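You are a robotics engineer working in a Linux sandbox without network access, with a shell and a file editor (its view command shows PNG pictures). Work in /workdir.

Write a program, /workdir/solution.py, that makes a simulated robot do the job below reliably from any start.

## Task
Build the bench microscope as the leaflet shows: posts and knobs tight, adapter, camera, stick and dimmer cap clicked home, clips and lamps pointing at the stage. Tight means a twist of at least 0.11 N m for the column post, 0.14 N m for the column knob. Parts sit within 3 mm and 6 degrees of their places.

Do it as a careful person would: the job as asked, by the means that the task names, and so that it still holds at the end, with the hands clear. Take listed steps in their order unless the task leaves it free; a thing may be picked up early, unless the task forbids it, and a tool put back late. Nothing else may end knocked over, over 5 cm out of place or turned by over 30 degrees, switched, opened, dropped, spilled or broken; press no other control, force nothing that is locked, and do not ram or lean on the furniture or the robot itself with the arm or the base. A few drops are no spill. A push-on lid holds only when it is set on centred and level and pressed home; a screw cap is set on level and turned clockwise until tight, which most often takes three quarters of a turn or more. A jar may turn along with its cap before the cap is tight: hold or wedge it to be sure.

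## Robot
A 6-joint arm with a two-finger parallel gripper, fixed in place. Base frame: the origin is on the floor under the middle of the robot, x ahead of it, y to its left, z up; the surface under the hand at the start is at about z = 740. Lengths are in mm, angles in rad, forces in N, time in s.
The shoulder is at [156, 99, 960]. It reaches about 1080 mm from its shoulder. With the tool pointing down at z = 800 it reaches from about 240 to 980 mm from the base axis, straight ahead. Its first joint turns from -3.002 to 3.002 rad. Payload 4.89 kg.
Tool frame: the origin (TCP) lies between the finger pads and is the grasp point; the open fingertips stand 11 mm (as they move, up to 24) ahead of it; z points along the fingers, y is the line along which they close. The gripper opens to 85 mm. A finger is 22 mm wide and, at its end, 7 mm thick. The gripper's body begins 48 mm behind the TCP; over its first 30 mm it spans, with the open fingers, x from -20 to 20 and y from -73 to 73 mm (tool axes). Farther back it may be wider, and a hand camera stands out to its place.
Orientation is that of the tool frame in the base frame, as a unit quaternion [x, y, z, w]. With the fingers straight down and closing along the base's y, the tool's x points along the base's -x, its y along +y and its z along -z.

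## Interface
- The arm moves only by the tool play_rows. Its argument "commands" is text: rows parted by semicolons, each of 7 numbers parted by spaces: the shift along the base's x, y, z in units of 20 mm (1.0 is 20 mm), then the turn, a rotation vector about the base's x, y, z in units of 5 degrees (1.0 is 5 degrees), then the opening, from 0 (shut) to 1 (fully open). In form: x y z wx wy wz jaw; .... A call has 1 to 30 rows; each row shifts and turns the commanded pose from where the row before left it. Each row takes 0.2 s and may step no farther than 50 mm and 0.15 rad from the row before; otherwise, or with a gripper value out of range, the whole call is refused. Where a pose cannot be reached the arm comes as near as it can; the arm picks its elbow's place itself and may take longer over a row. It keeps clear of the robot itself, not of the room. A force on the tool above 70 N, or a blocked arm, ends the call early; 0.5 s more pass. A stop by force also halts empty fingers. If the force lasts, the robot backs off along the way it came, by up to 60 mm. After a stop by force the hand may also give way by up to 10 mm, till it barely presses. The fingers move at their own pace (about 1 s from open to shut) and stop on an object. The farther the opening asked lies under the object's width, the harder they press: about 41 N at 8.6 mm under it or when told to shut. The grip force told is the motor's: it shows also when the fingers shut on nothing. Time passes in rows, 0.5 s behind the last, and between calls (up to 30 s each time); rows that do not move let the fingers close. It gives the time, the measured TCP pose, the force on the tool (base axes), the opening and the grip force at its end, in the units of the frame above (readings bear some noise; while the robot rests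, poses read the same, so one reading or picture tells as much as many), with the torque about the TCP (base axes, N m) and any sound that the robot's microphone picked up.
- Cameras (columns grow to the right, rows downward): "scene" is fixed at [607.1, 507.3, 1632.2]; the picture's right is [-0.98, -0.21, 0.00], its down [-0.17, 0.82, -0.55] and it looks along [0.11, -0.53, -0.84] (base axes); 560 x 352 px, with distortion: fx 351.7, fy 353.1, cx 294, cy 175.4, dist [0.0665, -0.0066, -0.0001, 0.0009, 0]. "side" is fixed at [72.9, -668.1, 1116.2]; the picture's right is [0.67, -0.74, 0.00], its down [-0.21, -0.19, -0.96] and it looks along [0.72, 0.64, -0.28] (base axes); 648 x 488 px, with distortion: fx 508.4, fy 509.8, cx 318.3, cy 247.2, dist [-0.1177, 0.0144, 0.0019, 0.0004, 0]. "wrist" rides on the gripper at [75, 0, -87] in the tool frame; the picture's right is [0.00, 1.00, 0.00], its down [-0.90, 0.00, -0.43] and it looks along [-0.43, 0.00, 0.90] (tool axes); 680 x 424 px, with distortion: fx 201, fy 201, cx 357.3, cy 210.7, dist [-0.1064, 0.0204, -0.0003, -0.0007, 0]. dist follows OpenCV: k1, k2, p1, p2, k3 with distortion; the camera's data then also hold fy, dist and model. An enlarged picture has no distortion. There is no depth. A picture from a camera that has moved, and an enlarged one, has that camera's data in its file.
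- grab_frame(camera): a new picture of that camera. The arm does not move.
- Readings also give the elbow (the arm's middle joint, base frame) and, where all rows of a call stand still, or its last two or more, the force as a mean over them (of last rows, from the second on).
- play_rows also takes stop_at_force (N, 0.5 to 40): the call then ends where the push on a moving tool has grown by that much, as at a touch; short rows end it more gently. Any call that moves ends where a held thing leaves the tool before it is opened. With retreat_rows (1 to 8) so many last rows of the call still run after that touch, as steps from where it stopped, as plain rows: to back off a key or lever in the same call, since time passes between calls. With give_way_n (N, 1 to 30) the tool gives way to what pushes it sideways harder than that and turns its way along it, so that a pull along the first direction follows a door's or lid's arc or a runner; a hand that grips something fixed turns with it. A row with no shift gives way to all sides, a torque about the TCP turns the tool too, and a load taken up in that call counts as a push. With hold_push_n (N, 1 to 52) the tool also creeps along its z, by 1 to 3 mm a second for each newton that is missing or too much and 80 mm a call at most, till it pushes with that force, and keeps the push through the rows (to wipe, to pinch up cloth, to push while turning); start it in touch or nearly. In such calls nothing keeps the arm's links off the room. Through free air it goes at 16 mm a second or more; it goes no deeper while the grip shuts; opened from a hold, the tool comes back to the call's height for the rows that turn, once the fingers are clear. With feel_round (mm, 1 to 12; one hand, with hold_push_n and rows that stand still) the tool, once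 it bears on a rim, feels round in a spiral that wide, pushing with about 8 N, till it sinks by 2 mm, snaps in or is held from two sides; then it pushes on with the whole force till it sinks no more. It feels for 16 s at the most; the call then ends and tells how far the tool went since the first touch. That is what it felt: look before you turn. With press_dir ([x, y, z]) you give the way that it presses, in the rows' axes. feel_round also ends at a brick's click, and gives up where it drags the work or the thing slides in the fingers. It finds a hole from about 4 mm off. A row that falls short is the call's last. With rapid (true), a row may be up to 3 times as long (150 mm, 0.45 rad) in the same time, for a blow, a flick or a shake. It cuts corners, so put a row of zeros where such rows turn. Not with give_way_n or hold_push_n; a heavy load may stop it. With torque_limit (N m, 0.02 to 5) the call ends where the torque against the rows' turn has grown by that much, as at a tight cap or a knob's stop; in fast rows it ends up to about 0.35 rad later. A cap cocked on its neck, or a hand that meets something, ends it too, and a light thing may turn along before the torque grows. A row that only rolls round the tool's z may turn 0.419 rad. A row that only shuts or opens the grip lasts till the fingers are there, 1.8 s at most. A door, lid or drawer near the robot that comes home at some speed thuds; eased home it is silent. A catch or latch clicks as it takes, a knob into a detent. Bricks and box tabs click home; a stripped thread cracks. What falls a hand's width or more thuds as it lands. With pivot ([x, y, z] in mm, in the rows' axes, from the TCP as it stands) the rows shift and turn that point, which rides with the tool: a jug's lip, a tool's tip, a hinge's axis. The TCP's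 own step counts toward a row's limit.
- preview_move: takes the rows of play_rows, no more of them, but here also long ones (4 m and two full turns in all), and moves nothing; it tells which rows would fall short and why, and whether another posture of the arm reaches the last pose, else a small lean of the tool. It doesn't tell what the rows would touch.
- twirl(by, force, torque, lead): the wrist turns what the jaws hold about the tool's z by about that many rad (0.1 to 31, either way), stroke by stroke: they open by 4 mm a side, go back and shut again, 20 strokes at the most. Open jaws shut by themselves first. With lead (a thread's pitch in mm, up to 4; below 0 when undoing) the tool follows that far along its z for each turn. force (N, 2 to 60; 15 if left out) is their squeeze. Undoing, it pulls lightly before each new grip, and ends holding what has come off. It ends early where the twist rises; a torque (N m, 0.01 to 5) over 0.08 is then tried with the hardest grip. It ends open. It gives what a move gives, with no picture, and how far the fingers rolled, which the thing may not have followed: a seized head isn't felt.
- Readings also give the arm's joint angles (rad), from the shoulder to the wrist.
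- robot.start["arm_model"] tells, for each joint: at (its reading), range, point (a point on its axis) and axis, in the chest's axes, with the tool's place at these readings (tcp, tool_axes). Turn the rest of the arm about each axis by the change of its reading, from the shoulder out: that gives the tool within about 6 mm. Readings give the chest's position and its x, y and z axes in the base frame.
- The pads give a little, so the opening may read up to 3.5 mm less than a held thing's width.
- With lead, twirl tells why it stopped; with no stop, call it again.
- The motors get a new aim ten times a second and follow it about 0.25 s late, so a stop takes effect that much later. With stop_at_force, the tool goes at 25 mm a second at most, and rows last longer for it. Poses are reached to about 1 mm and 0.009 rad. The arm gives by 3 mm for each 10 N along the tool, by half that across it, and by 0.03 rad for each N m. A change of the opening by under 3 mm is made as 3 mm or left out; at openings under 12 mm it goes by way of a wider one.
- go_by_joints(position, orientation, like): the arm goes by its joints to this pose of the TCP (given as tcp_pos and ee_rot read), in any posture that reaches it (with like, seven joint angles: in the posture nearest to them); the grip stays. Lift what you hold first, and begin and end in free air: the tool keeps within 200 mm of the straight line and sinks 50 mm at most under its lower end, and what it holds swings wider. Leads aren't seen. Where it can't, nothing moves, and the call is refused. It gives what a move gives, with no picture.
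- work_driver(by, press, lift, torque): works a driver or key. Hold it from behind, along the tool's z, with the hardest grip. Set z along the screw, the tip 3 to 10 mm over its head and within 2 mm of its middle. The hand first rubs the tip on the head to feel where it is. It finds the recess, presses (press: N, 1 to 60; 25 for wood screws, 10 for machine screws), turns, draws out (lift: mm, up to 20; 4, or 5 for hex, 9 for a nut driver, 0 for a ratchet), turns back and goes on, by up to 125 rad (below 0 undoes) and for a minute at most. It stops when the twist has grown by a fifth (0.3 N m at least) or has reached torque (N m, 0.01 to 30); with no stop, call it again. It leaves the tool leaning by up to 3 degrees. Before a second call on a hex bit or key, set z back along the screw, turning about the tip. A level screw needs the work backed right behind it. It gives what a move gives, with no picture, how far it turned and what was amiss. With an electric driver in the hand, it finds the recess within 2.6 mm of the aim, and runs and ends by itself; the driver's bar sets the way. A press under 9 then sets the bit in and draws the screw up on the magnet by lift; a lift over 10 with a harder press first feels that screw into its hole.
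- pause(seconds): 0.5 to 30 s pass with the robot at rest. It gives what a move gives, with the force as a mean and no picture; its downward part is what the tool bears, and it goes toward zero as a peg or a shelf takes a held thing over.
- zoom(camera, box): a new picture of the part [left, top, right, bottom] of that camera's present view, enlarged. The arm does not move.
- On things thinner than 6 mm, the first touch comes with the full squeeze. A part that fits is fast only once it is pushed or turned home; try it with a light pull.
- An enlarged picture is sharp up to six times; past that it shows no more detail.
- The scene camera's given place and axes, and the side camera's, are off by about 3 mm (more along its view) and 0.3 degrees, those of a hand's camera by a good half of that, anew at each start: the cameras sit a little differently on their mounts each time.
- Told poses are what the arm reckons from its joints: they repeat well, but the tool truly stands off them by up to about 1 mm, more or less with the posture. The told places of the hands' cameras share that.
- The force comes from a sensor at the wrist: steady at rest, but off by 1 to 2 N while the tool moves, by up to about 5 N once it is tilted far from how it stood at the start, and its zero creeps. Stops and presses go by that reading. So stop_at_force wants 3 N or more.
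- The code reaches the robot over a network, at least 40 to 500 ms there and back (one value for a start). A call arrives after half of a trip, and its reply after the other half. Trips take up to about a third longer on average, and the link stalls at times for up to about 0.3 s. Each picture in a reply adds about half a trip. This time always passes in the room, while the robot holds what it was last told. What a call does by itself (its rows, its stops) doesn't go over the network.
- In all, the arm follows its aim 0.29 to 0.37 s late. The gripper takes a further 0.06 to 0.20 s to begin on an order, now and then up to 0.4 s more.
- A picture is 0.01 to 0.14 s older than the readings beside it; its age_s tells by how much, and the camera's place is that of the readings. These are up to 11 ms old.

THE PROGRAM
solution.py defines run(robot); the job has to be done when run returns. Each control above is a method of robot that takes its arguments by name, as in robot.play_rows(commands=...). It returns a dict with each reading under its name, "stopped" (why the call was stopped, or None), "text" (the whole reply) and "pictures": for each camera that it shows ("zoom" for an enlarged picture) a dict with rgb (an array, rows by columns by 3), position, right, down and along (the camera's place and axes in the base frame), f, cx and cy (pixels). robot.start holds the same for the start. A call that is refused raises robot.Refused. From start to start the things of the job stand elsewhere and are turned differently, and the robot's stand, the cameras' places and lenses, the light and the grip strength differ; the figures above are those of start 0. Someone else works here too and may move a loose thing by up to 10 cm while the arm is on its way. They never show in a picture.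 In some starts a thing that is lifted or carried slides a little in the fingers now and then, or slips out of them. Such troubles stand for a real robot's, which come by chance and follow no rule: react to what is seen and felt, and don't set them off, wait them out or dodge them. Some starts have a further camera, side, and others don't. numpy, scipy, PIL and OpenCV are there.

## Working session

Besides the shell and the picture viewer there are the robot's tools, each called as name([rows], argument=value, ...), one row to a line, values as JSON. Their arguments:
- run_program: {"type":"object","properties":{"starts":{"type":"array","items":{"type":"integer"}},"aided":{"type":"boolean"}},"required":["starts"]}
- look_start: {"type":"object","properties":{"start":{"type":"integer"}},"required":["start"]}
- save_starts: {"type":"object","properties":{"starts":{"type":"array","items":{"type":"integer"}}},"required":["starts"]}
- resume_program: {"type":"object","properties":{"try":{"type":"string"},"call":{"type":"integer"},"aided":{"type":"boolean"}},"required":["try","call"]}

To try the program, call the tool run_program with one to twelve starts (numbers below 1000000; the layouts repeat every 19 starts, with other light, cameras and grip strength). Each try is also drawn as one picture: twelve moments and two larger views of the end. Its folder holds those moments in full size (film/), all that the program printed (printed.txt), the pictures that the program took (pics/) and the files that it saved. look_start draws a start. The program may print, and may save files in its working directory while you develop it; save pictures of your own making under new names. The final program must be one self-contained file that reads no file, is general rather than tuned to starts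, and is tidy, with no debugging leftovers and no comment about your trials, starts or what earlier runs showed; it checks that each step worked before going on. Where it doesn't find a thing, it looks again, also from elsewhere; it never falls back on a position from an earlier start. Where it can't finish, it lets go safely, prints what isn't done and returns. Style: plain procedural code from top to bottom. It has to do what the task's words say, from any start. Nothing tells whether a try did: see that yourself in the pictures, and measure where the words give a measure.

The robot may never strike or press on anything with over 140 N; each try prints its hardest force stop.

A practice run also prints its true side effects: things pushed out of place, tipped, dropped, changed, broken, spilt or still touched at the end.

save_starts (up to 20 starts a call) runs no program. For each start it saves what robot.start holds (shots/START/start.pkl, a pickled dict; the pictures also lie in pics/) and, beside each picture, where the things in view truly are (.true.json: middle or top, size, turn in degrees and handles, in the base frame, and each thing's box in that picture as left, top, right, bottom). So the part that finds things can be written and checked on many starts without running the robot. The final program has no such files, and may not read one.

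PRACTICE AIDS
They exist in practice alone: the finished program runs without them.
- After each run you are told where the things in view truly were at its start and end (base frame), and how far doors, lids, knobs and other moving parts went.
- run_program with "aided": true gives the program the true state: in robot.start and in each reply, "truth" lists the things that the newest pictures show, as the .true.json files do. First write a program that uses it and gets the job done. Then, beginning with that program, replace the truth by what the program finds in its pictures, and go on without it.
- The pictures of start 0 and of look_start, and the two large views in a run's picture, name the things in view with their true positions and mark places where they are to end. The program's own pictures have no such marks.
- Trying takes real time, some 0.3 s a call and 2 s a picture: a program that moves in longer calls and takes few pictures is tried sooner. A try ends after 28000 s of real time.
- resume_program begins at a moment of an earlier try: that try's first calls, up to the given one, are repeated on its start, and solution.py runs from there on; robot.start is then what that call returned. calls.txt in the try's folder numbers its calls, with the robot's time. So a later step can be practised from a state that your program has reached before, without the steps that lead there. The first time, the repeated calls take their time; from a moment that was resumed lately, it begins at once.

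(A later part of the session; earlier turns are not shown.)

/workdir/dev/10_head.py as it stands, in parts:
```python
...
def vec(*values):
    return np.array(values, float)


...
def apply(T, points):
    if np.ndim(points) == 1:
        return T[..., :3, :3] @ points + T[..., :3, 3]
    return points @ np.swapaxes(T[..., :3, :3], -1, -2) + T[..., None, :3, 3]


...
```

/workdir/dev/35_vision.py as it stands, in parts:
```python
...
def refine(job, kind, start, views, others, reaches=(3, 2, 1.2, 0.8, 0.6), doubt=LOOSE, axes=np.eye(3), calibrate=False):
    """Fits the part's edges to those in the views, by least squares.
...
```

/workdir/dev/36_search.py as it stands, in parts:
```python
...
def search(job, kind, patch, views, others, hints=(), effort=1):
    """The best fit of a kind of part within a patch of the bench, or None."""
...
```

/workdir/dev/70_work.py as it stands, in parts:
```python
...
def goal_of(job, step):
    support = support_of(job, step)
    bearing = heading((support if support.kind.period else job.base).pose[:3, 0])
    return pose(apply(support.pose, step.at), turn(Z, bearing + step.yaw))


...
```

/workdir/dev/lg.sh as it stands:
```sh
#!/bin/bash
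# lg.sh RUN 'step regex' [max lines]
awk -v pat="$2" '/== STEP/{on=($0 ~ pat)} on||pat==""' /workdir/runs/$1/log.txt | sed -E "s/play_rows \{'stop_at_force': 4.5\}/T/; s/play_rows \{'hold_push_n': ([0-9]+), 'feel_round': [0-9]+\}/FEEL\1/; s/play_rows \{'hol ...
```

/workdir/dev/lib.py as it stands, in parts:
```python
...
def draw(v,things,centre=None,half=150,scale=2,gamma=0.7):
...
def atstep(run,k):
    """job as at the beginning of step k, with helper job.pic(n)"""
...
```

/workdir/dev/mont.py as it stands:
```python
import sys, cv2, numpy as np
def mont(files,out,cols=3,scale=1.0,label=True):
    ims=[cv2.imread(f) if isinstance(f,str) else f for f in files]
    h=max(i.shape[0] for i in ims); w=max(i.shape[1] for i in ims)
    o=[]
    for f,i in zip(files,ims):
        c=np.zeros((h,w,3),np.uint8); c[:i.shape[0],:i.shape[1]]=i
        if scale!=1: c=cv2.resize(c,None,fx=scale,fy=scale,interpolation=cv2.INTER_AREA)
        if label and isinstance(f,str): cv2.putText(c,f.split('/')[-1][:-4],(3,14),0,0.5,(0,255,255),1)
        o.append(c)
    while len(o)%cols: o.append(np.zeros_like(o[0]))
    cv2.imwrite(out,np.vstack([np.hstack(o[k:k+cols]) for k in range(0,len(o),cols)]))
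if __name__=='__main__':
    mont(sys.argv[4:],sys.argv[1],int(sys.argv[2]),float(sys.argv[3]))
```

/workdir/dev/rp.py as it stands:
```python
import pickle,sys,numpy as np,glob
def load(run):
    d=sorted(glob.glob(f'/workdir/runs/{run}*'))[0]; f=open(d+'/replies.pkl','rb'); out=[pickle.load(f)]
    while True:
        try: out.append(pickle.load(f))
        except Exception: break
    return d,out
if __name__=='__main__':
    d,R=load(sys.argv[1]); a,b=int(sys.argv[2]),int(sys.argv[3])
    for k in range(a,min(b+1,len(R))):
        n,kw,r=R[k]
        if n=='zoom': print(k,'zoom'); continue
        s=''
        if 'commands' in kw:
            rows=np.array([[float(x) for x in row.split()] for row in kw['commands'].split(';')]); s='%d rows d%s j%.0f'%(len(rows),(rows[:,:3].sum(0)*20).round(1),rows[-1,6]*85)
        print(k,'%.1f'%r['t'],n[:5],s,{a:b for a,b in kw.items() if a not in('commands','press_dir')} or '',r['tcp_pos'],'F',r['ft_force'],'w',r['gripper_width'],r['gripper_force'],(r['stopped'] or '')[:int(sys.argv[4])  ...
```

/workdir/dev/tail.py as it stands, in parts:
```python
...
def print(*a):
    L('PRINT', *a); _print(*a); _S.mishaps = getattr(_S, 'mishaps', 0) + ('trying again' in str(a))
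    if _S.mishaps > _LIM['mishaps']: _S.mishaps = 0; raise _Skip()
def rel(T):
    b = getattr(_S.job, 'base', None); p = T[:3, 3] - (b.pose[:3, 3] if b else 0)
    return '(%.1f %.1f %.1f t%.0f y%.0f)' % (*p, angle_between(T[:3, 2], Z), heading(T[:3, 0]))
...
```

run_program(starts=[38,39,40,41,42,43,44,45,46,47])

```text
start 38: the program ran to its end; ended at 2135 s after 978 calls; force stops 0; side effects: none; picture: runs/019_start38/film.png
truly, at the start (base frame, mm): stage plate middle [650.0, 93.0, 760.0], turned -88.0 degrees; stage clip middle [657.0, 246.0, 753.0], turned 101.0 degrees; spacer tube middle [786.0, 325.0, 753.0], turned 3.0 degrees; stage clip middle [584.0, 151.0, 753.0], turned 80.0 degrees; spacer tube middle [922.0, 168.0, 777.0], turned 171.0 degrees; lens arm middle [808.0, 108.0, 765.0], turned -90.0 degrees; ring light middle [755.0, -220.0, 764.0], turned -90.0 degrees; zoom lens middle [943.0, -409.0, 761.0], turned -96.0 degrees; small monitor middle [847.0, -232.0, 787.0], turned -90.0 degrees; side lamp middle [881.0, -296.0, 784.0], turned 65.0 degrees; side lamp middle [805.0, -444.0, 749.0], turned -81.0 degrees; column post middle [855.0, 250.0, 800.0], turned 180.0 degrees; column post middle [855.0, 206.0, 800.0], turned 180.0 degrees; column knob middle [742.0, 221.0, 760.0], turned -92.0 degrees; column knob middle [689.0, 181.0, 760.0], turned 120.0 degrees; mount adapter middle [754.0, -377.0, 759.0], turned 180.0 degrees
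truly, at the end (base frame, mm): stage plate middle [702.0, -71.0, 770.0], turned -90.0 degrees; stage clip middle [701.0, -34.0, 771.0], turned -92.0 degrees; spacer tube middle [788.0, -42.0, 803.0], turned 15.0 degrees; stage clip middle [703.0, -109.0, 771.0], turned 88.0 degrees; spacer tube middle [788.0, -102.0, 803.0], turned -144.0 degrees; lens arm middle [739.0, -57.0, 856.0], turned -90.0 degrees; ring light middle [702.0, -71.0, 854.0], turned -60.0 degrees; zoom lens middle [703.0, -71.0, 869.0], turned 20.0 degrees; small monitor middle [763.0, -13.0, 899.0], turned -90.0 degrees; side lamp middle [750.0, -144.0, 790.0], turned 123.0 degrees; side lamp middle [805.0, -444.0, 749.0], turned -81.0 degrees; column post middle [789.0, -102.0, 819.0], turned 111.0 degrees; column post middle [788.0, -42.0, 819.0], turned 170.0 degrees; column knob middle [788.0, -42.0, 872.0], turned -132.0 degrees; column knob middle [789.0, -102.0, 872.0], turned 103.0 degrees; mount adapter middle [702.0, -71.0, 914.0], turned -151.0 degrees
side lamp: there is no room to take the side lamp; trying again
side lamp: there is no room to take the side lamp; trying again
side lamp: the fingers did not close on the side lamp; trying again
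side lamp: there is no room to take the side lamp; trying again
side lamp: there is no room to take the side lamp; trying again
side lamp: there is no room to take the side lamp; trying again
side lamp: there is no room to take the side lamp; trying again
side lamp: there is no room to take the side lamp; trying again
side lamp: there is no room to take the side lamp; trying again
side lamp: there is no room to take the side lamp; trying again
side lamp: there is no room to take the side lamp; trying again
side lamp: there is no room to take the side lamp; trying again
side lamp: there is no room to take the side lamp; trying again
side lamp: there is no room to take the side lamp; trying again
side lamp: there is no room to take the side lamp; trying again
side lamp: there is no room to take the side lamp; trying again
side lamp: there is no room to take the side lamp; trying again
side lamp: there is no room to take the side lamp; trying again
side lamp: there is no room to take the side lamp; trying again
side lamp: there is no room to take the side lamp; trying again
Not done: side lamp

start 39: the program ran to its end; ended at 2098 s after 1088 calls; force stops 0; side effects: none; picture: runs/019_start39/film.png
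truly, at the start (base frame, mm): stage plate middle [550.0, 93.0, 760.0], turned -88.0 degrees; stage clip middle [487.0, 243.0, 755.0], turned -41.0 degrees; spacer tube middle [809.0, 24.0, 777.0], turned 4.0 degrees; stage clip middle [545.0, 146.0, 753.0], turned 107.0 degrees; spacer tube middle [466.0, 143.0, 777.0], turned -127.0 degrees; lens arm middle [708.0, 108.0, 765.0], turned -90.0 degrees; ring light middle [683.0, -230.0, 764.0], turned 93.0 degrees; zoom lens middle [564.0, -218.0, 790.0], turned -19.0 degrees; small monitor middle [747.0, -232.0, 787.0], turned -90.0 degrees; side lamp middle [645.0, -304.0, 784.0], turned 87.0 degrees; side lamp middle [680.0, -340.0, 784.0], turned 101.0 degrees; column post middle [755.0, 250.0, 800.0], turned 180.0 degrees; column post middle [755.0, 206.0, 800.0], turned 180.0 degrees; column knob middle [602.0, 259.0, 760.0], turned 131.0 degrees; column knob middle [601.0, 170.0, 760.0], turned -61.0 degrees; mount adapter middle [591.0, -353.0, 759.0], turned 79.0 degrees
truly, at the end (base frame, mm): stage plate middle [603.0, -73.0, 770.0], turned -90.0 degrees; stage clip middle [604.0, -109.0, 771.0], turned 90.0 degrees; spacer tube middle [690.0, -102.0, 803.0], turned -75.0 degrees; stage clip middle [604.0, -35.0, 771.0], turned -89.0 degrees; spacer tube middle [689.0, -42.0, 803.0], turned -158.0 degrees; lens arm middle [640.0, -58.0, 856.0], turned -90.0 degrees; ring light middle [604.0, -74.0, 854.0], turned 123.0 degrees; zoom lens middle [604.0, -74.0, 868.0], turned -4.0 degrees; small monitor middle [660.0, -14.0, 899.0], turned -90.0 degrees; side lamp middle [650.0, 0.0, 790.0], turned -122.0 degrees; side lamp middle [650.0, -144.0, 790.0], turned 124.0 degrees; column post middle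 [689.0, -102.0, 819.0], turned 111.0 degrees; column post middle [689.0, -42.0, 819.0], turned 171.0 degrees; column knob middle [689.0, -42.0, 872.0], turned 92.0 degrees; column knob middle [689.0, -102.0, 872.0], turned -73.0 degrees; mount adapter middle [603.0, -74.0, 913.0], turned 94.0 degrees
stage clip: the stage clip slipped out of the fingers; trying again
ring light: the fingers did not close on the ring light; trying again
The microscope is built.

start 40: the program ran to its end; ended at 2246 s after 1209 calls; force stops 0; side effects: none; picture: runs/019_start40/film.png
truly, at the start (base frame, mm): stage plate middle [650.0, 193.0, 760.0], turned -88.0 degrees; stage clip middle [574.0, 311.0, 749.0], turned -143.0 degrees; spacer tube middle [648.0, 426.0, 753.0], turned 1.0 degrees; stage clip middle [552.0, 190.0, 748.0], turned -136.0 degrees; spacer tube middle [664.0, 266.0, 785.0], turned -177.0 degrees; lens arm middle [808.0, 208.0, 765.0], turned -90.0 degrees; ring light middle [755.0, -120.0, 764.0], turned -90.0 degrees; zoom lens middle [692.0, -196.0, 790.0], turned 64.0 degrees; small monitor middle [847.0, -132.0, 787.0], turned -90.0 degrees; side lamp middle [928.0, -137.0, 776.0], turned 109.0 degrees; side lamp middle [882.0, -244.0, 784.0], turned -99.0 degrees; column post middle [855.0, 350.0, 800.0], turned 180.0 degrees; column post middle [855.0, 306.0, 800.0], turned 180.0 degrees; column knob middle [720.0, 346.0, 760.0], turned 180.0 degrees; column knob middle [720.0, 286.0, 760.0], turned 180.0 degrees; mount adapter middle [755.0, -277.0, 759.0], turned 180.0 degrees
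truly, at the end (base frame, mm): stage plate middle [702.0, 29.0, 770.0], turned -90.0 degrees; stage clip middle [702.0, 66.0, 771.0], turned -90.0 degrees; spacer tube middle [789.0, 60.0, 803.0], turned -75.0 degrees; stage clip middle [703.0, -8.0, 771.0], turned 90.0 degrees; spacer tube middle [789.0, 0.0, 803.0], turned 165.0 degrees; lens arm middle [740.0, 45.0, 856.0], turned -90.0 degrees; ring light middle [703.0, 31.0, 854.0], turned -30.0 degrees; zoom lens middle [703.0, 32.0, 868.0], turned 86.0 degrees; small monitor middle [763.0, 89.0, 899.0], turned -90.0 degrees; side lamp middle [749.0, 102.0, 790.0], turned -123.0 degrees; side lamp middle [750.0, -43.0, 790.0], turned 123.0 degrees; column post middle [789.0, -1.0, 819.0], turned 112.0 degrees; column post middle [788.0, 59.0, 819.0], turned 172.0 degrees; column knob middle [789.0, -1.0, 872.0], turned 130.0 degrees; column knob middle [788.0, 59.0, 872.0], turned 143.0 degrees; mount adapter middle [702.0, 32.0, 913.0], turned -149.0 degrees
column post: the column post slipped out of the fingers; trying again
side lamp: the side lamp does not go in; trying again
zoom lens: the zoom lens slipped out of the fingers; trying again
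The microscope is built.

start 41: the program ran to its end; ended at 3048 s after 1687 calls; force stops 0; side effects: scope clip1 on the floor; picture: runs/019_start41/film.png
truly, at the start (base frame, mm): stage plate middle [550.0, 193.0, 760.0], turned -88.0 degrees; stage clip middle [489.0, 365.0, 751.0], turned -74.0 degrees; spacer tube middle [686.0, 323.0, 785.0], turned 24.0 degrees; stage clip middle [481.0, 302.0, 752.0], turned 161.0 degrees; spacer tube middle [483.0, 81.0, 785.0], turned 132.0 degrees; lens arm middle [708.0, 208.0, 765.0], turned -90.0 degrees; ring light middle [655.0, -120.0, 764.0], turned -90.0 degrees; zoom lens middle [819.0, -129.0, 782.0], turned -78.0 degrees; small monitor middle [747.0, -132.0, 787.0], turned -90.0 degrees; side lamp middle [711.0, -212.0, 784.0], turned -77.0 degrees; side lamp middle [796.0, -250.0, 776.0], turned -157.0 degrees; column post middle [755.0, 350.0, 800.0], turned 180.0 degrees; column post middle [755.0, 306.0, 800.0], turned 180.0 degrees; column knob middle [619.0, 373.0, 760.0], turned 48.0 degrees; column knob middle [620.0, 286.0, 760.0], turned 180.0 degrees; mount adapter middle [655.0, -277.0, 759.0], turned 180.0 degrees
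truly, at the end (base frame, mm): stage plate middle [602.0, 27.0, 770.0], turned -90.0 degrees; stage clip middle [603.0, -10.0, 771.0], turned 90.0 degrees; spacer tube middle [689.0, -3.0, 803.0], turned 11.0 degrees; stage clip middle [498.0, -365.0, 6.0], turned -150.0 degrees; spacer tube middle [689.0, 57.0, 803.0], turned 42.0 degrees; lens arm middle [640.0, 42.0, 856.0], turned -90.0 degrees; ring light middle [603.0, 28.0, 854.0], turned -60.0 degrees; zoom lens middle [603.0, 28.0, 868.0], turned -76.0 degrees; small monitor middle [661.0, 86.0, 899.0], turned -90.0 degrees; side lamp middle [650.0, 99.0, 790.0], turned -124.0 degrees; side lamp middle [650.0, -45.0, 790.0], turned 123.0 degrees; column post middle [689.0, -3.0, 819.0], turned 112.0 degrees; column post middle [689.0, 57.0, 819.0], turned 171.0 degrees; column knob middle [689.0, 57.0, 872.0], turned 10.0 degrees; column knob middle [689.0, -3.0, 872.0], turned 168.0 degrees; mount adapter middle [602.0, 28.0, 913.0], turned -160.0 degrees
stage clip: the stage clip slipped out of the fingers; trying again
stage clip: there is no room to take the stage clip; trying again
stage clip: there is no room to take the stage clip; trying again
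stage clip: there is no room to take the stage clip; trying again
stage clip: there is no room to take the stage clip; trying again
stage clip: there is no room to take the stage clip; trying again
stage clip: there is no room to take the stage clip; trying again
stage clip: the fingers did not close on the stage clip; trying again
stage clip: there is no room to take the stage clip; trying again
stage clip: there is no room to take the stage clip; trying again
stage clip: there is no room to take the stage clip; trying again
stage clip: there is no room to take the stage clip; trying again
stage clip: there is no room to take the stage clip; trying again
stage clip: there is no room to take the stage clip; trying again
stage clip: there is no room to take the stage clip; trying again
stage clip: there is no room to take the stage clip; trying again
stage clip: there is no room to take the stage clip; trying again
stage clip: there is no room to take the stage clip; trying again
stage clip: there is no room to take the stage clip; trying again
stage clip: there is no room to take the stage clip; trying again
adapter: the adapter slipped out of the fingers; trying again
Not done: stage clip, monitor

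start 42: the program ran to its end; ended at 2050 s after 1113 calls; force stops 0; side effects: none; picture: runs/019_start42/film.png
truly, at the start (base frame, mm): stage plate middle [550.0, 143.0, 760.0], turned -88.0 degrees; stage clip middle [562.0, 310.0, 753.0], turned 127.0 degrees; spacer tube middle [667.0, 341.0, 777.0], turned -89.0 degrees; stage clip middle [483.0, 273.0, 754.0], turned 71.0 degrees; spacer tube middle [489.0, 67.0, 785.0], turned 129.0 degrees; lens arm middle [708.0, 158.0, 765.0], turned -90.0 degrees; ring light middle [786.0, -45.0, 764.0], turned 91.0 degrees; zoom lens middle [639.0, -196.0, 790.0], turned 129.0 degrees; small monitor middle [747.0, -182.0, 787.0], turned -90.0 degrees; side lamp middle [802.0, -206.0, 776.0], turned -68.0 degrees; side lamp middle [785.0, -349.0, 784.0], turned -47.0 degrees; column post middle [755.0, 300.0, 800.0], turned 180.0 degrees; column post middle [755.0, 256.0, 800.0], turned 180.0 degrees; column knob middle [620.0, 296.0, 760.0], turned 180.0 degrees; column knob middle [704.0, 267.0, 760.0], turned -75.0 degrees; mount adapter middle [646.0, -311.0, 759.0], turned -34.0 degrees
truly, at the end (base frame, mm): stage plate middle [603.0, -21.0, 770.0], turned -89.0 degrees; stage clip middle [603.0, -58.0, 771.0], turned 90.0 degrees; spacer tube middle [689.0, 10.0, 803.0], turned 122.0 degrees; stage clip middle [603.0, 16.0, 771.0], turned -90.0 degrees; spacer tube middle [690.0, -50.0, 803.0], turned 128.0 degrees; lens arm middle [640.0, -6.0, 856.0], turned -90.0 degrees; ring light middle [604.0, -20.0, 854.0], turned -179.0 degrees; zoom lens middle [604.0, -20.0, 868.0], turned 144.0 degrees; small monitor middle [663.0, 39.0, 898.0], turned -90.0 degrees; side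 lamp middle [650.0, 52.0, 790.0], turned -123.0 degrees; side lamp middle [650.0, -93.0, 790.0], turned 123.0 degrees; column post middle [689.0, -50.0, 819.0], turned 111.0 degrees; column post middle [689.0, 10.0, 819.0], turned 156.0 degrees; column knob middle [689.0, -50.0, 872.0], turned 155.0 degrees; column knob middle [689.0, 10.0, 872.0], turned -173.0 degrees; mount adapter middle [603.0, -20.0, 913.0], turned -17.0 degrees
stage clip: the stage clip slipped out of the fingers; trying again
The microscope is built.

start 43: the program ran to its end; ended at 2143 s after 845 calls; force stops 0; side effects: none; picture: runs/019_start43/film.png
truly, at the start (base frame, mm): stage plate middle [600.0, 193.0, 760.0], turned -88.0 degrees; stage clip middle [596.0, 373.0, 751.0], turned -58.0 degrees; spacer tube middle [872.0, 382.0, 777.0], turned 36.0 degrees; stage clip middle [535.0, 270.0, 753.0], turned 78.0 degrees; spacer tube middle [860.0, 184.0, 777.0], turned -25.0 degrees; lens arm middle [758.0, 208.0, 765.0], turned -90.0 degrees; ring light middle [858.0, -163.0, 760.0], turned 83.0 degrees; zoom lens middle [745.0, -223.0, 790.0], turned -173.0 degrees; small monitor middle [797.0, -132.0, 787.0], turned -90.0 degrees; side lamp middle [798.0, -222.0, 786.0], turned -180.0 degrees; side lamp middle [798.0, -282.0, 786.0], turned 180.0 degrees; column post middle [805.0, 350.0, 800.0], turned -180.0 degrees; column post middle [805.0, 306.0, 800.0], turned -180.0 degrees; column knob middle [724.0, 314.0, 760.0], turned 0.0 degrees; column knob middle [624.0, 277.0, 760.0], turned -8.0 degrees; mount adapter middle [631.0, -257.0, 759.0], turned 86.0 degrees
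truly, at the end (base frame, mm): stage plate middle [680.0, 23.0, 770.0], turned -88.0 degrees; stage clip middle [682.0, -14.0, 771.0], turned 92.0 degrees; spacer tube middle [765.0, 55.0, 803.0], turned -4.0 degrees; stage clip middle [680.0, 59.0, 771.0], turned -88.0 degrees; spacer tube middle [767.0, -5.0, 803.0], turned -24.0 degrees; lens arm middle [717.0, 39.0, 856.0], turned -89.0 degrees; ring light middle [858.0, -163.0, 760.0], turned 82.0 degrees; zoom lens middle [745.0, -223.0, 790.0], turned -173.0 degrees; small monitor middle [797.0, -132.0, 787.0], turned -90.0 degrees; side lamp middle [722.0, -52.0, 794.0], turned 147.0 degrees; side lamp middle [768.0, -43.0, 775.0], turned 61.0 degrees; column post middle [767.0, -5.0, 819.0], turned 112.0 degrees; column post middle [765.0, 55.0, 819.0], turned 171.0 degrees; column knob middle [767.0, -5.0, 872.0], turned 52.0 degrees; column knob middle [720.0, -29.0, 778.0], turned -72.0 degrees; mount adapter middle [631.0, -257.0, 759.0], turned 86.0 degrees
column knob: the fingers did not close on the column knob; trying again
column knob: the arm fell short; trying again
column knob: there is no room to take the column knob; trying again
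column knob: there is no room to take the column knob; trying again
column knob: there is no room to take the column knob; trying again
column knob: there is no room to take the column knob; trying again
column knob: there is no room to take the column knob; trying again
column knob: there is no room to take the column knob; trying again
column knob: there is no room to take the column knob; trying again
column knob: there is no room to take the column knob; trying again
column knob: there is no room to take the column knob; trying again
column knob: there is no room to take the column knob; trying again
column knob: there is no room to take the column knob; trying again
column knob: there is no room to take the column knob; trying again
column knob: there is no room to take the column knob; trying again
column knob: there is no room to take the column knob; trying again
column knob: there is no room to take the column knob; trying again
column knob: there is no room to take the column knob; trying again
Not done: column knob, column knob, ring light, zoom lens, adapter, camera, monitor, stick

start 44: the program ran to its end; ended at 2046 s after 985 calls; force stops 0; side effects: scope camera on the floor; scope lamp0 does not stay where it was left; picture: runs/019_start44/film.png
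truly, at the start (base frame, mm): stage plate middle [700.0, 93.0, 760.0], turned -88.0 degrees; stage clip middle [721.0, 280.0, 752.0], turned -90.0 degrees; spacer tube middle [959.0, 278.0, 777.0], turned 25.0 degrees; stage clip middle [731.0, 196.0, 753.0], turned -131.0 degrees; spacer tube middle [640.0, 236.0, 785.0], turned -180.0 degrees; lens arm middle [858.0, 108.0, 765.0], turned -90.0 degrees; ring light middle [957.0, -171.0, 760.0], turned -180.0 degrees; zoom lens middle [797.0, -241.0, 790.0], turned 109.0 degrees; small monitor middle [897.0, -232.0, 787.0], turned -90.0 degrees; side lamp middle [936.0, -243.0, 784.0], turned 159.0 degrees; side lamp middle [953.0, -366.0, 776.0], turned -7.0 degrees; column post middle [905.0, 250.0, 800.0], turned -180.0 degrees; column post middle [905.0, 206.0, 800.0], turned -180.0 degrees; column knob middle [857.0, 288.0, 752.0], turned -171.0 degrees; column knob middle [770.0, 186.0, 760.0], turned -180.0 degrees; mount adapter middle [748.0, -349.0, 759.0], turned -19.0 degrees
truly, at the end (base frame, mm): stage plate middle [746.0, -244.0, 767.0], turned 165.0 degrees; stage clip middle [711.0, -231.0, 770.0], turned -4.0 degrees; spacer tube middle [696.0, -320.0, 801.0], turned -161.0 degrees; stage clip middle [795.0, -257.0, 765.0], turned 87.0 degrees; spacer tube middle [753.0, -336.0, 798.0], turned -97.0 degrees; lens arm middle [755.0, -285.0, 851.0], turned 164.0 degrees; ring light middle [871.0, -387.0, 756.0], turned -148.0 degrees; zoom lens middle [559.0, -200.0, 790.0], turned 92.0 degrees; small monitor middle [643.0, -220.0, 787.0], turned -110.0 degrees; side lamp middle [784.0, -288.0, 789.0], turned 103.0 degrees; side lamp middle [573.0, -175.0, 757.0], turned -100.0 degrees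; column post middle [696.0, -319.0, 817.0], turned -1.0 degrees; column post middle [754.0, -336.0, 814.0], turned 67.0 degrees; column knob middle [699.0, -320.0, 871.0], turned -93.0 degrees; column knob middle [790.0, -5.0, 753.0], turned 105.0 degrees; mount adapter middle [501.0, -301.0, 759.0], turned -40.0 degrees
stage clip: the stage clip has slid too far in the fingers; trying again
column knob: the arm fell short; trying again
column knob: the arm fell short; trying again
solution.py:490: RuntimeWarning: overflow encountered in multiply
  view.edges[k] = np.minimum(4 * cv2.distanceTransform(blank, cv2.DIST_L2, 3), 255)
Not done: column knob, column knob, ring light, zoom lens, adapter, camera, monitor, stick

start 45: the program ran to its end; ended at 1777 s after 928 calls; force stops 0; side effects: none; picture: runs/019_start45/film.png
truly, at the start (base frame, mm): stage plate middle [550.0, 193.0, 760.0], turned -88.0 degrees; stage clip middle [607.0, 341.0, 753.0], turned -153.0 degrees; spacer tube middle [699.0, 435.0, 753.0], turned -178.0 degrees; stage clip middle [495.0, 305.0, 753.0], turned 67.0 degrees; spacer tube middle [707.0, 297.0, 785.0], turned -6.0 degrees; lens arm middle [708.0, 208.0, 765.0], turned -90.0 degrees; ring light middle [806.0, 5.0, 761.0], turned 9.0 degrees; zoom lens middle [655.0, -204.0, 790.0], turned -90.0 degrees; small monitor middle [747.0, -132.0, 787.0], turned -90.0 degrees; side lamp middle [748.0, -222.0, 786.0], turned -180.0 degrees; side lamp middle [702.0, -256.0, 784.0], turned 121.0 degrees; column post middle [755.0, 350.0, 800.0], turned -180.0 degrees; column post middle [755.0, 306.0, 800.0], turned -180.0 degrees; column knob middle [652.0, 393.0, 753.0], turned -175.0 degrees; column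 knob middle [620.0, 286.0, 760.0], turned -180.0 degrees; mount adapter middle [626.0, -293.0, 759.0], turned -61.0 degrees
truly, at the end (base frame, mm): stage plate middle [602.0, 27.0, 770.0], turned -90.0 degrees; stage clip middle [602.0, 65.0, 771.0], turned -91.0 degrees; spacer tube middle [688.0, 58.0, 803.0], turned 166.0 degrees; stage clip middle [602.0, -10.0, 771.0], turned 91.0 degrees; spacer tube middle [688.0, -2.0, 803.0], turned -20.0 degrees; lens arm middle [639.0, 42.0, 856.0], turned -90.0 degrees; ring light middle [603.0, 27.0, 854.0], turned -6.0 degrees; zoom lens middle [603.0, 27.0, 868.0], turned -74.0 degrees; small monitor middle [663.0, 86.0, 899.0], turned -90.0 degrees; side lamp middle [650.0, -44.0, 790.0], turned 124.0 degrees; side lamp middle [649.0, 100.0, 790.0], turned -123.0 degrees; column post middle [688.0, -2.0, 819.0], turned 110.0 degrees; column post middle [688.0, 58.0, 819.0], turned 171.0 degrees; column knob middle [688.0, 58.0, 872.0], turned -47.0 degrees; column knob middle [688.0, -2.0, 872.0], turned 171.0 degrees; mount adapter middle [602.0, 27.0, 913.0], turned -15.0 degrees
stage clip: the stage clip has slid too far in the fingers; trying again
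The microscope is built.

start 46: the program ran to its end; ended at 2134 s after 1030 calls; force stops 0; side effects: none; picture: runs/019_start46/film.png
truly, at the start (base frame, mm): stage plate middle [600.0, 93.0, 760.0], turned -88.0 degrees; stage clip middle [536.0, 242.0, 756.0], turned -34.0 degrees; spacer tube middle [860.0, 281.0, 777.0], turned 179.0 degrees; stage clip middle [586.0, 180.0, 761.0], turned 56.0 degrees; spacer tube middle [734.0, 329.0, 753.0], turned -1.0 degrees; lens arm middle [758.0, 108.0, 765.0], turned -90.0 degrees; ring light middle [824.0, -91.0, 764.0], turned -91.0 degrees; zoom lens middle [683.0, -380.0, 790.0], turned 117.0 degrees; small monitor middle [797.0, -232.0, 787.0], turned -90.0 degrees; side lamp middle [750.0, -304.0, 784.0], turned -103.0 degrees; side lamp middle [745.0, -348.0, 784.0], turned -170.0 degrees; column post middle [805.0, 250.0, 800.0], turned 180.0 degrees; column post middle [805.0, 206.0, 800.0], turned 180.0 degrees; column knob middle [629.0, 233.0, 760.0], turned -100.0 degrees; column knob middle [670.0, 186.0, 760.0], turned 180.0 degrees; mount adapter middle [618.0, -397.0, 759.0], turned -98.0 degrees
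truly, at the end (base frame, mm): stage plate middle [652.0, -72.0, 770.0], turned -90.0 degrees; stage clip middle [652.0, -35.0, 771.0], turned -90.0 degrees; spacer tube middle [738.0, -102.0, 803.0], turned 164.0 degrees; stage clip middle [652.0, -110.0, 771.0], turned 91.0 degrees; spacer tube middle [739.0, -42.0, 803.0], turned 165.0 degrees; lens arm middle [689.0, -58.0, 856.0], turned -89.0 degrees; ring light middle [653.0, -72.0, 854.0], turned -151.0 degrees; zoom lens middle [653.0, -73.0, 869.0], turned 148.0 degrees; small monitor middle [712.0, -14.0, 899.0], turned -89.0 degrees; side lamp middle [700.0, -1.0, 790.0], turned -123.0 degrees; side lamp middle [700.0, -144.0, 790.0], turned 123.0 degrees; column post middle [739.0, -102.0, 819.0], turned 111.0 degrees; column post middle [739.0, -42.0, 819.0], turned 161.0 degrees; column knob middle [739.0, -42.0, 872.0], turned -126.0 degrees; column knob middle [739.0, -102.0, 872.0], turned -173.0 degrees; mount adapter middle [652.0, -73.0, 914.0], turned -68.0 degrees
adapter: the adapter slipped out of the fingers; trying again
The microscope is built.

start 47: the program ran to its end; ended at 1580 s after 826 calls; force stops 0; side effects: none; picture: runs/019_start47/film.png
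truly, at the start (base frame, mm): stage plate middle [550.0, 143.0, 760.0], turned -88.0 degrees; stage clip middle [489.0, 309.0, 751.0], turned -47.0 degrees; spacer tube middle [825.0, 98.0, 777.0], turned 21.0 degrees; stage clip middle [551.0, 279.0, 753.0], turned 120.0 degrees; spacer tube middle [707.0, 279.0, 785.0], turned 139.0 degrees; lens arm middle [708.0, 158.0, 765.0], turned -90.0 degrees; ring light middle [770.0, -85.0, 764.0], turned 142.0 degrees; zoom lens middle [593.0, -328.0, 790.0], turned 124.0 degrees; small monitor middle [747.0, -182.0, 787.0], turned -90.0 degrees; side lamp middle [789.0, -207.0, 784.0], turned 6.0 degrees; side lamp middle [810.0, -298.0, 776.0], turned 57.0 degrees; column post middle [755.0, 300.0, 800.0], turned 180.0 degrees; column post middle [755.0, 256.0, 800.0], turned 180.0 degrees; column knob middle [613.0, 350.0, 753.0], turned 26.0 degrees; column knob middle [620.0, 236.0, 760.0], turned 180.0 degrees; mount adapter middle [689.0, -324.0, 759.0], turned 43.0 degrees
truly, at the end (base frame, mm): stage plate middle [602.0, -22.0, 770.0], turned -90.0 degrees; stage clip middle [602.0, -59.0, 771.0], turned 90.0 degrees; spacer tube middle [688.0, 8.0, 803.0], turned -70.0 degrees; stage clip middle [602.0, 15.0, 771.0], turned -91.0 degrees; spacer tube middle [688.0, -52.0, 803.0], turned 123.0 degrees; lens arm middle [639.0, -7.0, 856.0], turned -91.0 degrees; ring light middle [603.0, -21.0, 854.0], turned 113.0 degrees; zoom lens middle [603.0, -21.0, 868.0], turned 153.0 degrees; small monitor middle [663.0, 37.0, 899.0], turned -91.0 degrees; side lamp middle [649.0, -94.0, 790.0], turned 123.0 degrees; side lamp middle [649.0, 50.0, 790.0], turned -123.0 degrees; column post middle [688.0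, -52.0, 819.0], turned 111.0 degrees; column post middle [688.0, 8.0, 819.0], turned 156.0 degrees; column knob middle [688.0, 8.0, 872.0], turned -41.0 degrees; column knob middle [688.0, -52.0, 872.0], turned 112.0 degrees; mount adapter middle [602.0, -21.0, 913.0], turned 57.0 degrees
The microscope is built.
```

```bash
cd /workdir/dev
./lg.sh 019_start44 'STEP 11 ' 40 190 | grep -v 'plan 0.0s None'; echo; ./lg.sh 019_start43 'STEP 11 ' 50 190| grep -v 'plan 0.0s None'
```

```text
c566 p148 == STEP 11 column knob cpu 74 real 1474 mem 266
c572 p151 inspect True 0.70 (86.8 360.6 -26.0 t0 y-13) moved 0.1 
c572 p151 plan 0.4s cost 3.6 w28 lean 0 open 38/38 tilt 0/0 at [ 0. 0. 34.9] to (68.0 -30.0 94.0 t0 y-90)
c580 p152 picked w 27.6 last look q0.73 s1.00 [-0.4 0.1 0. ] err [0.2 0. 0.1]
c583 p153 grip ok w 27.6 0.73 0.54 0.55 0.55 0.36 [-0. -0.1 0. ] [ 0. -0.3 -0. ]
c588 p154 grip ok w 27.6 0.75 0.77 0.51 0.55 0.42 [-0.1 0.2 -0.1] [ 0. -0.1 -0. ]
c589 p155 sighted e0.93 s0.20 [0.6 0.3 0. ]
c592 p155 T [ 68.4 -30. 140.1] F [0.3, 0.0, 0.8] w 27.6
c593 p155 PUSH9 [ 68.5 -30. 140.1] F [-1.4, 0.6, 9.0] w 27.6
c596 p155 T [ 69.9 -30.3 132.3] F [0.5, -0.8, 0.1] w 27.6
c596 p155 sink True off [ 1.1 -0.4 3.3] F [ 0.5 -0.8 0.1]
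c597 p155 twirl {'by': 30, 'torque': 0.2, 'lead': 1} [ 68.7 -29.8 131. ] F [0.5, -0.1, -0.3] w 41.2 [18.675]
c598 p155 twirl {'by': 30, 'torque': 0.2, 'lead': 1} [ 69. -30. 131.2] F [0.3, 0.3, 0.0] w 41.2 the twist at the wrist rose to the torque asked for [0.0]
c604 p157 inspect True 0.47 (70.7 -31.6 94.3 t10 y-86) moved 1.5 misfit 3.2 0.3 10.1 0.0
c604 p157 plan 0.4s cost 3.5 w28 lean 0 open 38/38 tilt 10/0 at [ 0. 0. 36.1] to (68.0 -30.0 94.0 t0 y-15)
c612 p158 picked w 28.0 last look q0.60 s0.92 [-0. -0. 0.] err [0.1 0. 0.4]
c613 p158 PRINT column knob: the arm fell short; trying again
c615 p158 T [ 67.4 -27.4 166. ] F [1.0, -0.4, -22.4] w 28.0
c667 p183 STOCK cpu 8 cap:0.80 plate:0.92 clip:0.74 clip:0.73 post:0.64 post:0.64 tube:0.85 tube:0.87 lamp:0.67 lamp:0.74 arm:0.72 knob:0.70 camera:0.62 monitor:0.62 light:0.66 lens:0.67 ada
c673 p186 inspect True 0.45 (93.4 -43.2 95.1 t0 y48) moved 0.6 
c673 p186 plan 0.5s cost 3.1 w28 lean 0 open 38/38 tilt 0/0 at [ 0. 0. 34.9] to (68.0 -30.0 94.0 t0 y30)
c681 p187 picked w 28.0 last look q0.68 s0.96 [ 0.1 -0.2 0. ] err [ 0.1 0. -0.4]
c682 p187 PRINT column knob: the arm fell short; trying again
c684 p188 grip SLIP w 28.0 0.44 0.62 0.62 0.56 0.53 [-4.3 0.2 4.5] [ 0.1 -15.8 0. ]
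c685 p188 play_rows {} [ -46.4 -170. 156. ] F [0.5, 0.4, 0.1] w 0.0 the held thing left the tool; the commande ['thud']
c736 p213 STOCK cpu 22 cap:0.80 plate:0.92 clip:0.74 clip:0.73 post:0.64 post:0.64 tube:0.85 tube:0.87 lamp:0.67 lamp:0.74 arm:0.72 knob:0.21 monitor:0.22 light:0.39 stick:0.22 rack:0.41 rac
c742 p216 inspect False 0.21 (-21.8 273.0 -15.2 t12 y10) moved 0.0 
c792 p241 STOCK cpu 21 cap:0.80 plate:0.92 clip:0.74 clip:0.73 post:0.64 post:0.64 tube:0.85 tube:0.87 lamp:0.67 lamp:0.74 arm:0.72 knob:0.68 monitor:0.59 rack:0.74 peg:0.54 peg:0.52 light:0
c798 p244 inspect True 0.75 (-92.1 284.0 -17.7 t0 y15) moved 0.4 
c798 p244 plan 0.6s cost 3.2 w28 lean 0 open 38/38 tilt 0/0 at [ 0. 0. 34.9] to (68.0 -30.0 94.0 t0 y0)
c806 p245 picked w 28.0 last look q0.83 s1.00 [-0.2 -0.1 0. ] err [-0. 0. -0.1]
c809 p246 grip ok w 28.0 0.62 0.46 0.40 0.53 0.52 [0. 0.2 0.2] [-0. -0.4 0. ]
c814 p247 grip ok w 28.0 0.73 0.50 0.48 0.47 0.44 [-0.1 0.2 0. ] [-0. -0.3 0. ]
c815 p248 sighted e0.06 s0.21 [0. 0. 0.]
c820 p248 sink True off [-0.1 0.1 0. ] F [ 0.5 0.8 -0.4]
c821 p248 twirl {'by': 30, 'torque': 0.2, 'lead': 1} [ 68.7 -29.9 125.2] F [0.5, 0.2, -0.7] w 0.0 the grip shut on nothing ['thud', 2.967]
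c828 p250 inspect False 0.75 (68.0 -30.0 94.0 t0 y0) moved 0.0 misfit 0.0 0.0 0.2 0.0
c878 p275 STOCK cpu 22 cap:0.80 plate:0.92 clip:0.74 clip:0.73 post:0.64 post:0.64 tube:0.85 tube:0.87 lamp:0.67 lamp:0.74 arm:0.72 monitor:0.63 rack:0.76 peg:0.54 peg:0.51 stand:0.51 light:
c928 p300 STOCK cpu 26 cap:0.80 plate:0.92 clip:0.74 clip:0.73 post:0.64 post:0.64 tube:0.85 tube:0.87 lamp:0.67 lamp:0.74 arm:0.72 monitor:0.62 rack:0.74 peg:0.52 knob:0.21 light:0.46 rack:
c934 p303 inspect False 0.21 (-45.0 -140.7 -9.9 t70 y45) moved 0.0 

c455 p129 == STEP 11 column knob cpu 71 real 1298 mem 267
c461 p132 inspect True 0.77 (-45.7 249.5 -17.9 t0 y-30) moved 0.4 
c461 p132 plan 0.5s cost 3.3 w28 lean 0 open 38/38 tilt 0/0 at [ 0. 0. 34.9] to (68.0 -30.0 94.0 t0 y-105)
c470 p133 PRINT column knob: the fingers did not close on the column knob; trying again
c477 p136 inspect True 0.73 (54.0 285.9 -17.5 t0 y-6) moved 0.2 
c477 p136 plan 0.4s cost 3.5 w28 lean 0 open 38/38 tilt 0/0 at [ 0. 0. 36.1] to (68.0 -30.0 94.0 t0 y45)
c485 p137 picked w 27.5 last look q0.80 s1.00 [ 0.2 -0.1 0. ] err [-0.5 0. 0.8]
c488 p138 grip ok w 27.5 0.70 0.61 0.57 0.77 0.53 [-0.2 0.1 0.1] [ 0. -0.5 0. ]
c493 p139 grip ok w 27.5 0.73 0.52 0.55 0.75 0.76 [-0.1 0.2 0.1] [ 0. -0.3 -0. ]
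c494 p140 sighted e0.84 s0.22 [-0. 0.9 0. ]
c499 p140 T [ 67.5 -29.3 134.9] F [-0.1, 0.1, 0.0] w 27.5
c499 p140 sink True off [ 0.1 -0. 3.8] F [-0.1 0.1 0. ]
c500 p140 twirl {'by': 30, 'torque': 0.2, 'lead': 1} [ 69.1 -29.4 133.3] F [-0.3, 0.3, 0.2] w 41.3 [18.326]
c501 p140 twirl {'by': 30, 'torque': 0.2, 'lead': 1} [ 69.1 -29.6 133.7] F [0.2, 0.2, 0.2] w 41.3 the twist at the wrist rose to the torque asked for [0.122]
c507 p142 inspect True 0.48 (70.8 -28.8 94.4 t10 y27) moved 1.7 misfit 3.0 0.4 9.5 0.0
c507 p142 plan 0.4s cost 3.4 w28 lean 0 open 38/38 tilt 10/0 at [ 0. 0. 36.1] to (68.0 -30.0 94.0 t0 y-15)
c515 p143 picked w 27.5 last look q0.65 s0.89 [ 0.1 -0.3 0. ] err [ 0.1 0. -0.5]
c516 p143 PRINT column knob: the arm fell short; trying again
c518 p143 T [ 64.8 -28.7 166.7] F [0.3, 0.3, -22.2] w 27.5
c570 p168 STOCK cpu 8 cap:0.82 plate:0.92 clip:0.76 clip:0.76 post:0.71 post:0.66 tube:0.89 tube:0.89 lamp:0.64 lamp:0.71 arm:0.72 knob:0.73 camera:0.61 monitor:0.66 light:0.70 lens:0.74 ada
c576 p171 inspect True 0.72 (38.4 201.9 -17.6 t0 y-31) moved 0.5 
c576 p171 plan 4.2s cost 7.1 w28 lean 345 open 38/38 tilt 15/15 at [-4.4 -1.2 34.1] to (68.0 -30.0 94.0 t0 y-15)
c584 p172 picked w 27.5 last look q0.83 s1.00 [ 0.1 -0. 0. ] err [0.3 0. 0.2]
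c587 p173 grip ok w 27.5 0.70 0.44 0.67 0.72 0.42 [-0.3 0.2 -0. ] [-0.1 -0.2 0. ]
c592 p174 grip ok w 27.5 0.70 0.44 0.62 0.41 0.43 [-0. 0.2 0.1] [-0.1 -0.2 0. ]
c593 p175 sighted e0.12 s0.15 [0. 0. 0.]
c598 p175 sink True off [-0.1 0.3 -0. ] F [ 0.6 -0.1 -0.1]
c605 p177 inspect False 0.72 (68.0 -30.0 94.0 t0 y-15) moved 0.0 misfit 0.0 0.0 0.3 0.0
c655 p202 STOCK cpu 11 cap:0.82 plate:0.92 clip:0.76 clip:0.76 post:0.71 post:0.66 tube:0.89 tube:0.89 lamp:0.64 lamp:0.71 arm:0.72 camera:0.62 monitor:0.64 light:0.75 lens:0.72 adapter:0.78
c663 p205 inspect True 0.43 (50.0 -56.6 23.7 t180 y178) moved 0.3 
c663 p205 plan 0.1s None
c663 p205 plan 6.0s cost 7.1 w28 lean 345 open 38/38 tilt 15/15 at [-4. 2.3 34.1] to (68.0 -30.0 94.0 t0 y30)
c663 p205 plan 3.2s cost 9.5 w28 lean 45 open 38/38 tilt 27/45 at [13.5 0. 30.5] to (68.0 -30.0 94.0 t0 y180)
c663 p205 plan 3.2s cost 9.5 w28 lean 45 open 38/38 tilt 27/45 at [13.5 0. 30.5] to (68.0 -30.0 94.0 t0 y180)
c663 p205 plan 3.2s cost 9.6 w28 lean 45 open 38/38 tilt 27/45 at [13.5 0. 30.5] to (68.0 -30.0 94.0 t0 y180)
c663 p205 plan 3.1s cost 9.7 w28 lean 45 open 38/38 tilt 27/45 at [13.5 0. 30.5] to (68.0 -30.0 94.0 t0 y180)
c663 p205 plan 2.7s cost 9.7 w28 lean 45 open 38/38 tilt 27/45 at [13.5 0. 30.5] to (68.0 -30.0 94.0 t0 y180)
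c663 p205 plan 2.5s cost 9.8 w28 lean 330 open 38/38 tilt 42/30 at [ 9.3 -0. 33.1] to (68.0 -30.0 94.0 t0 y180)
c663 p205 plan 2.0s cost 9.8 w28 lean 330 open 38/38 tilt 42/30 at [ 9.3 -0. 33.1] to (68.0 -30.0 94.0 t0 y180)
c663 p205 plan 0.3s None
c663 p205 PRINT column knob: there is no room to take the column knob; trying again
c672 p208 inspect True 0.39 (50.2 -56.5 23.6 t179 y177) moved 0.2 
```

```bash
cd /workdir/dev; export OMP_NUM_THREADS=1 OPENBLAS_NUM_THREADS=1
cat > e.py <<'E'
from lib import *
rows=[]
for run,pics in (('019_start44',[156,157]),('019_start43',[141,142])):
    job=atstep(run,11); step=job.step; views=[job.pic(n) for n in pics]; g=goal_of(job,step); k=step.kind
    others=[t for t in job.things if t.kind is not k]
    f=refine(job,k,g,views,others); print(job.rel(f.pose),f.edges,f.colour,f.shown)
    f2=refine(job,k,g,views,others,doubt=vec(2,2,2,1,1,1)); print(job.rel(f2.pose),f2.edges,f2.colour,f2.shown)
    f3=search(job,k,(apply(g,k.key.middle),25,25),views,others,[g]); print(job.rel(f3.pose),f3.edges,f3.colour,f3.belief)
    rows.append(np.hstack([draw(v,[x],apply(g,k.middle),160,1.0) for x in (f2,f3) for v in views]))
cv2.imwrite('/tmp/a.png',np.vstack(rows))
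E
python e.py
```

```text
(71.2 -31.5 94.2 t11.2 y1) 0.6301121407022927 0.876986845040027 1.9692307692307693
(69.1 -29.6 94.8 t0.3 y-0) 0.8299840048368345 0.8433713559751157 1.9846153846153847
(69.5 -32.1 94.3 t10.0 y37) 0.6550554259589304 0.8803133726119995 0.47700351595600365
(70.2 -26.1 94.1 t12.0 y1) 0.643903775530213 0.8109033505121866 1.9307692307692308
(68.3 -28.6 94.8 t0.2 y0) 0.8554688367054247 0.8293292669602382 1.9846153846153847
(68.4 -28.5 94.8 t0.6 y-137) 0.8629550197608422 0.8121576662416812 0.7413804061305926
```

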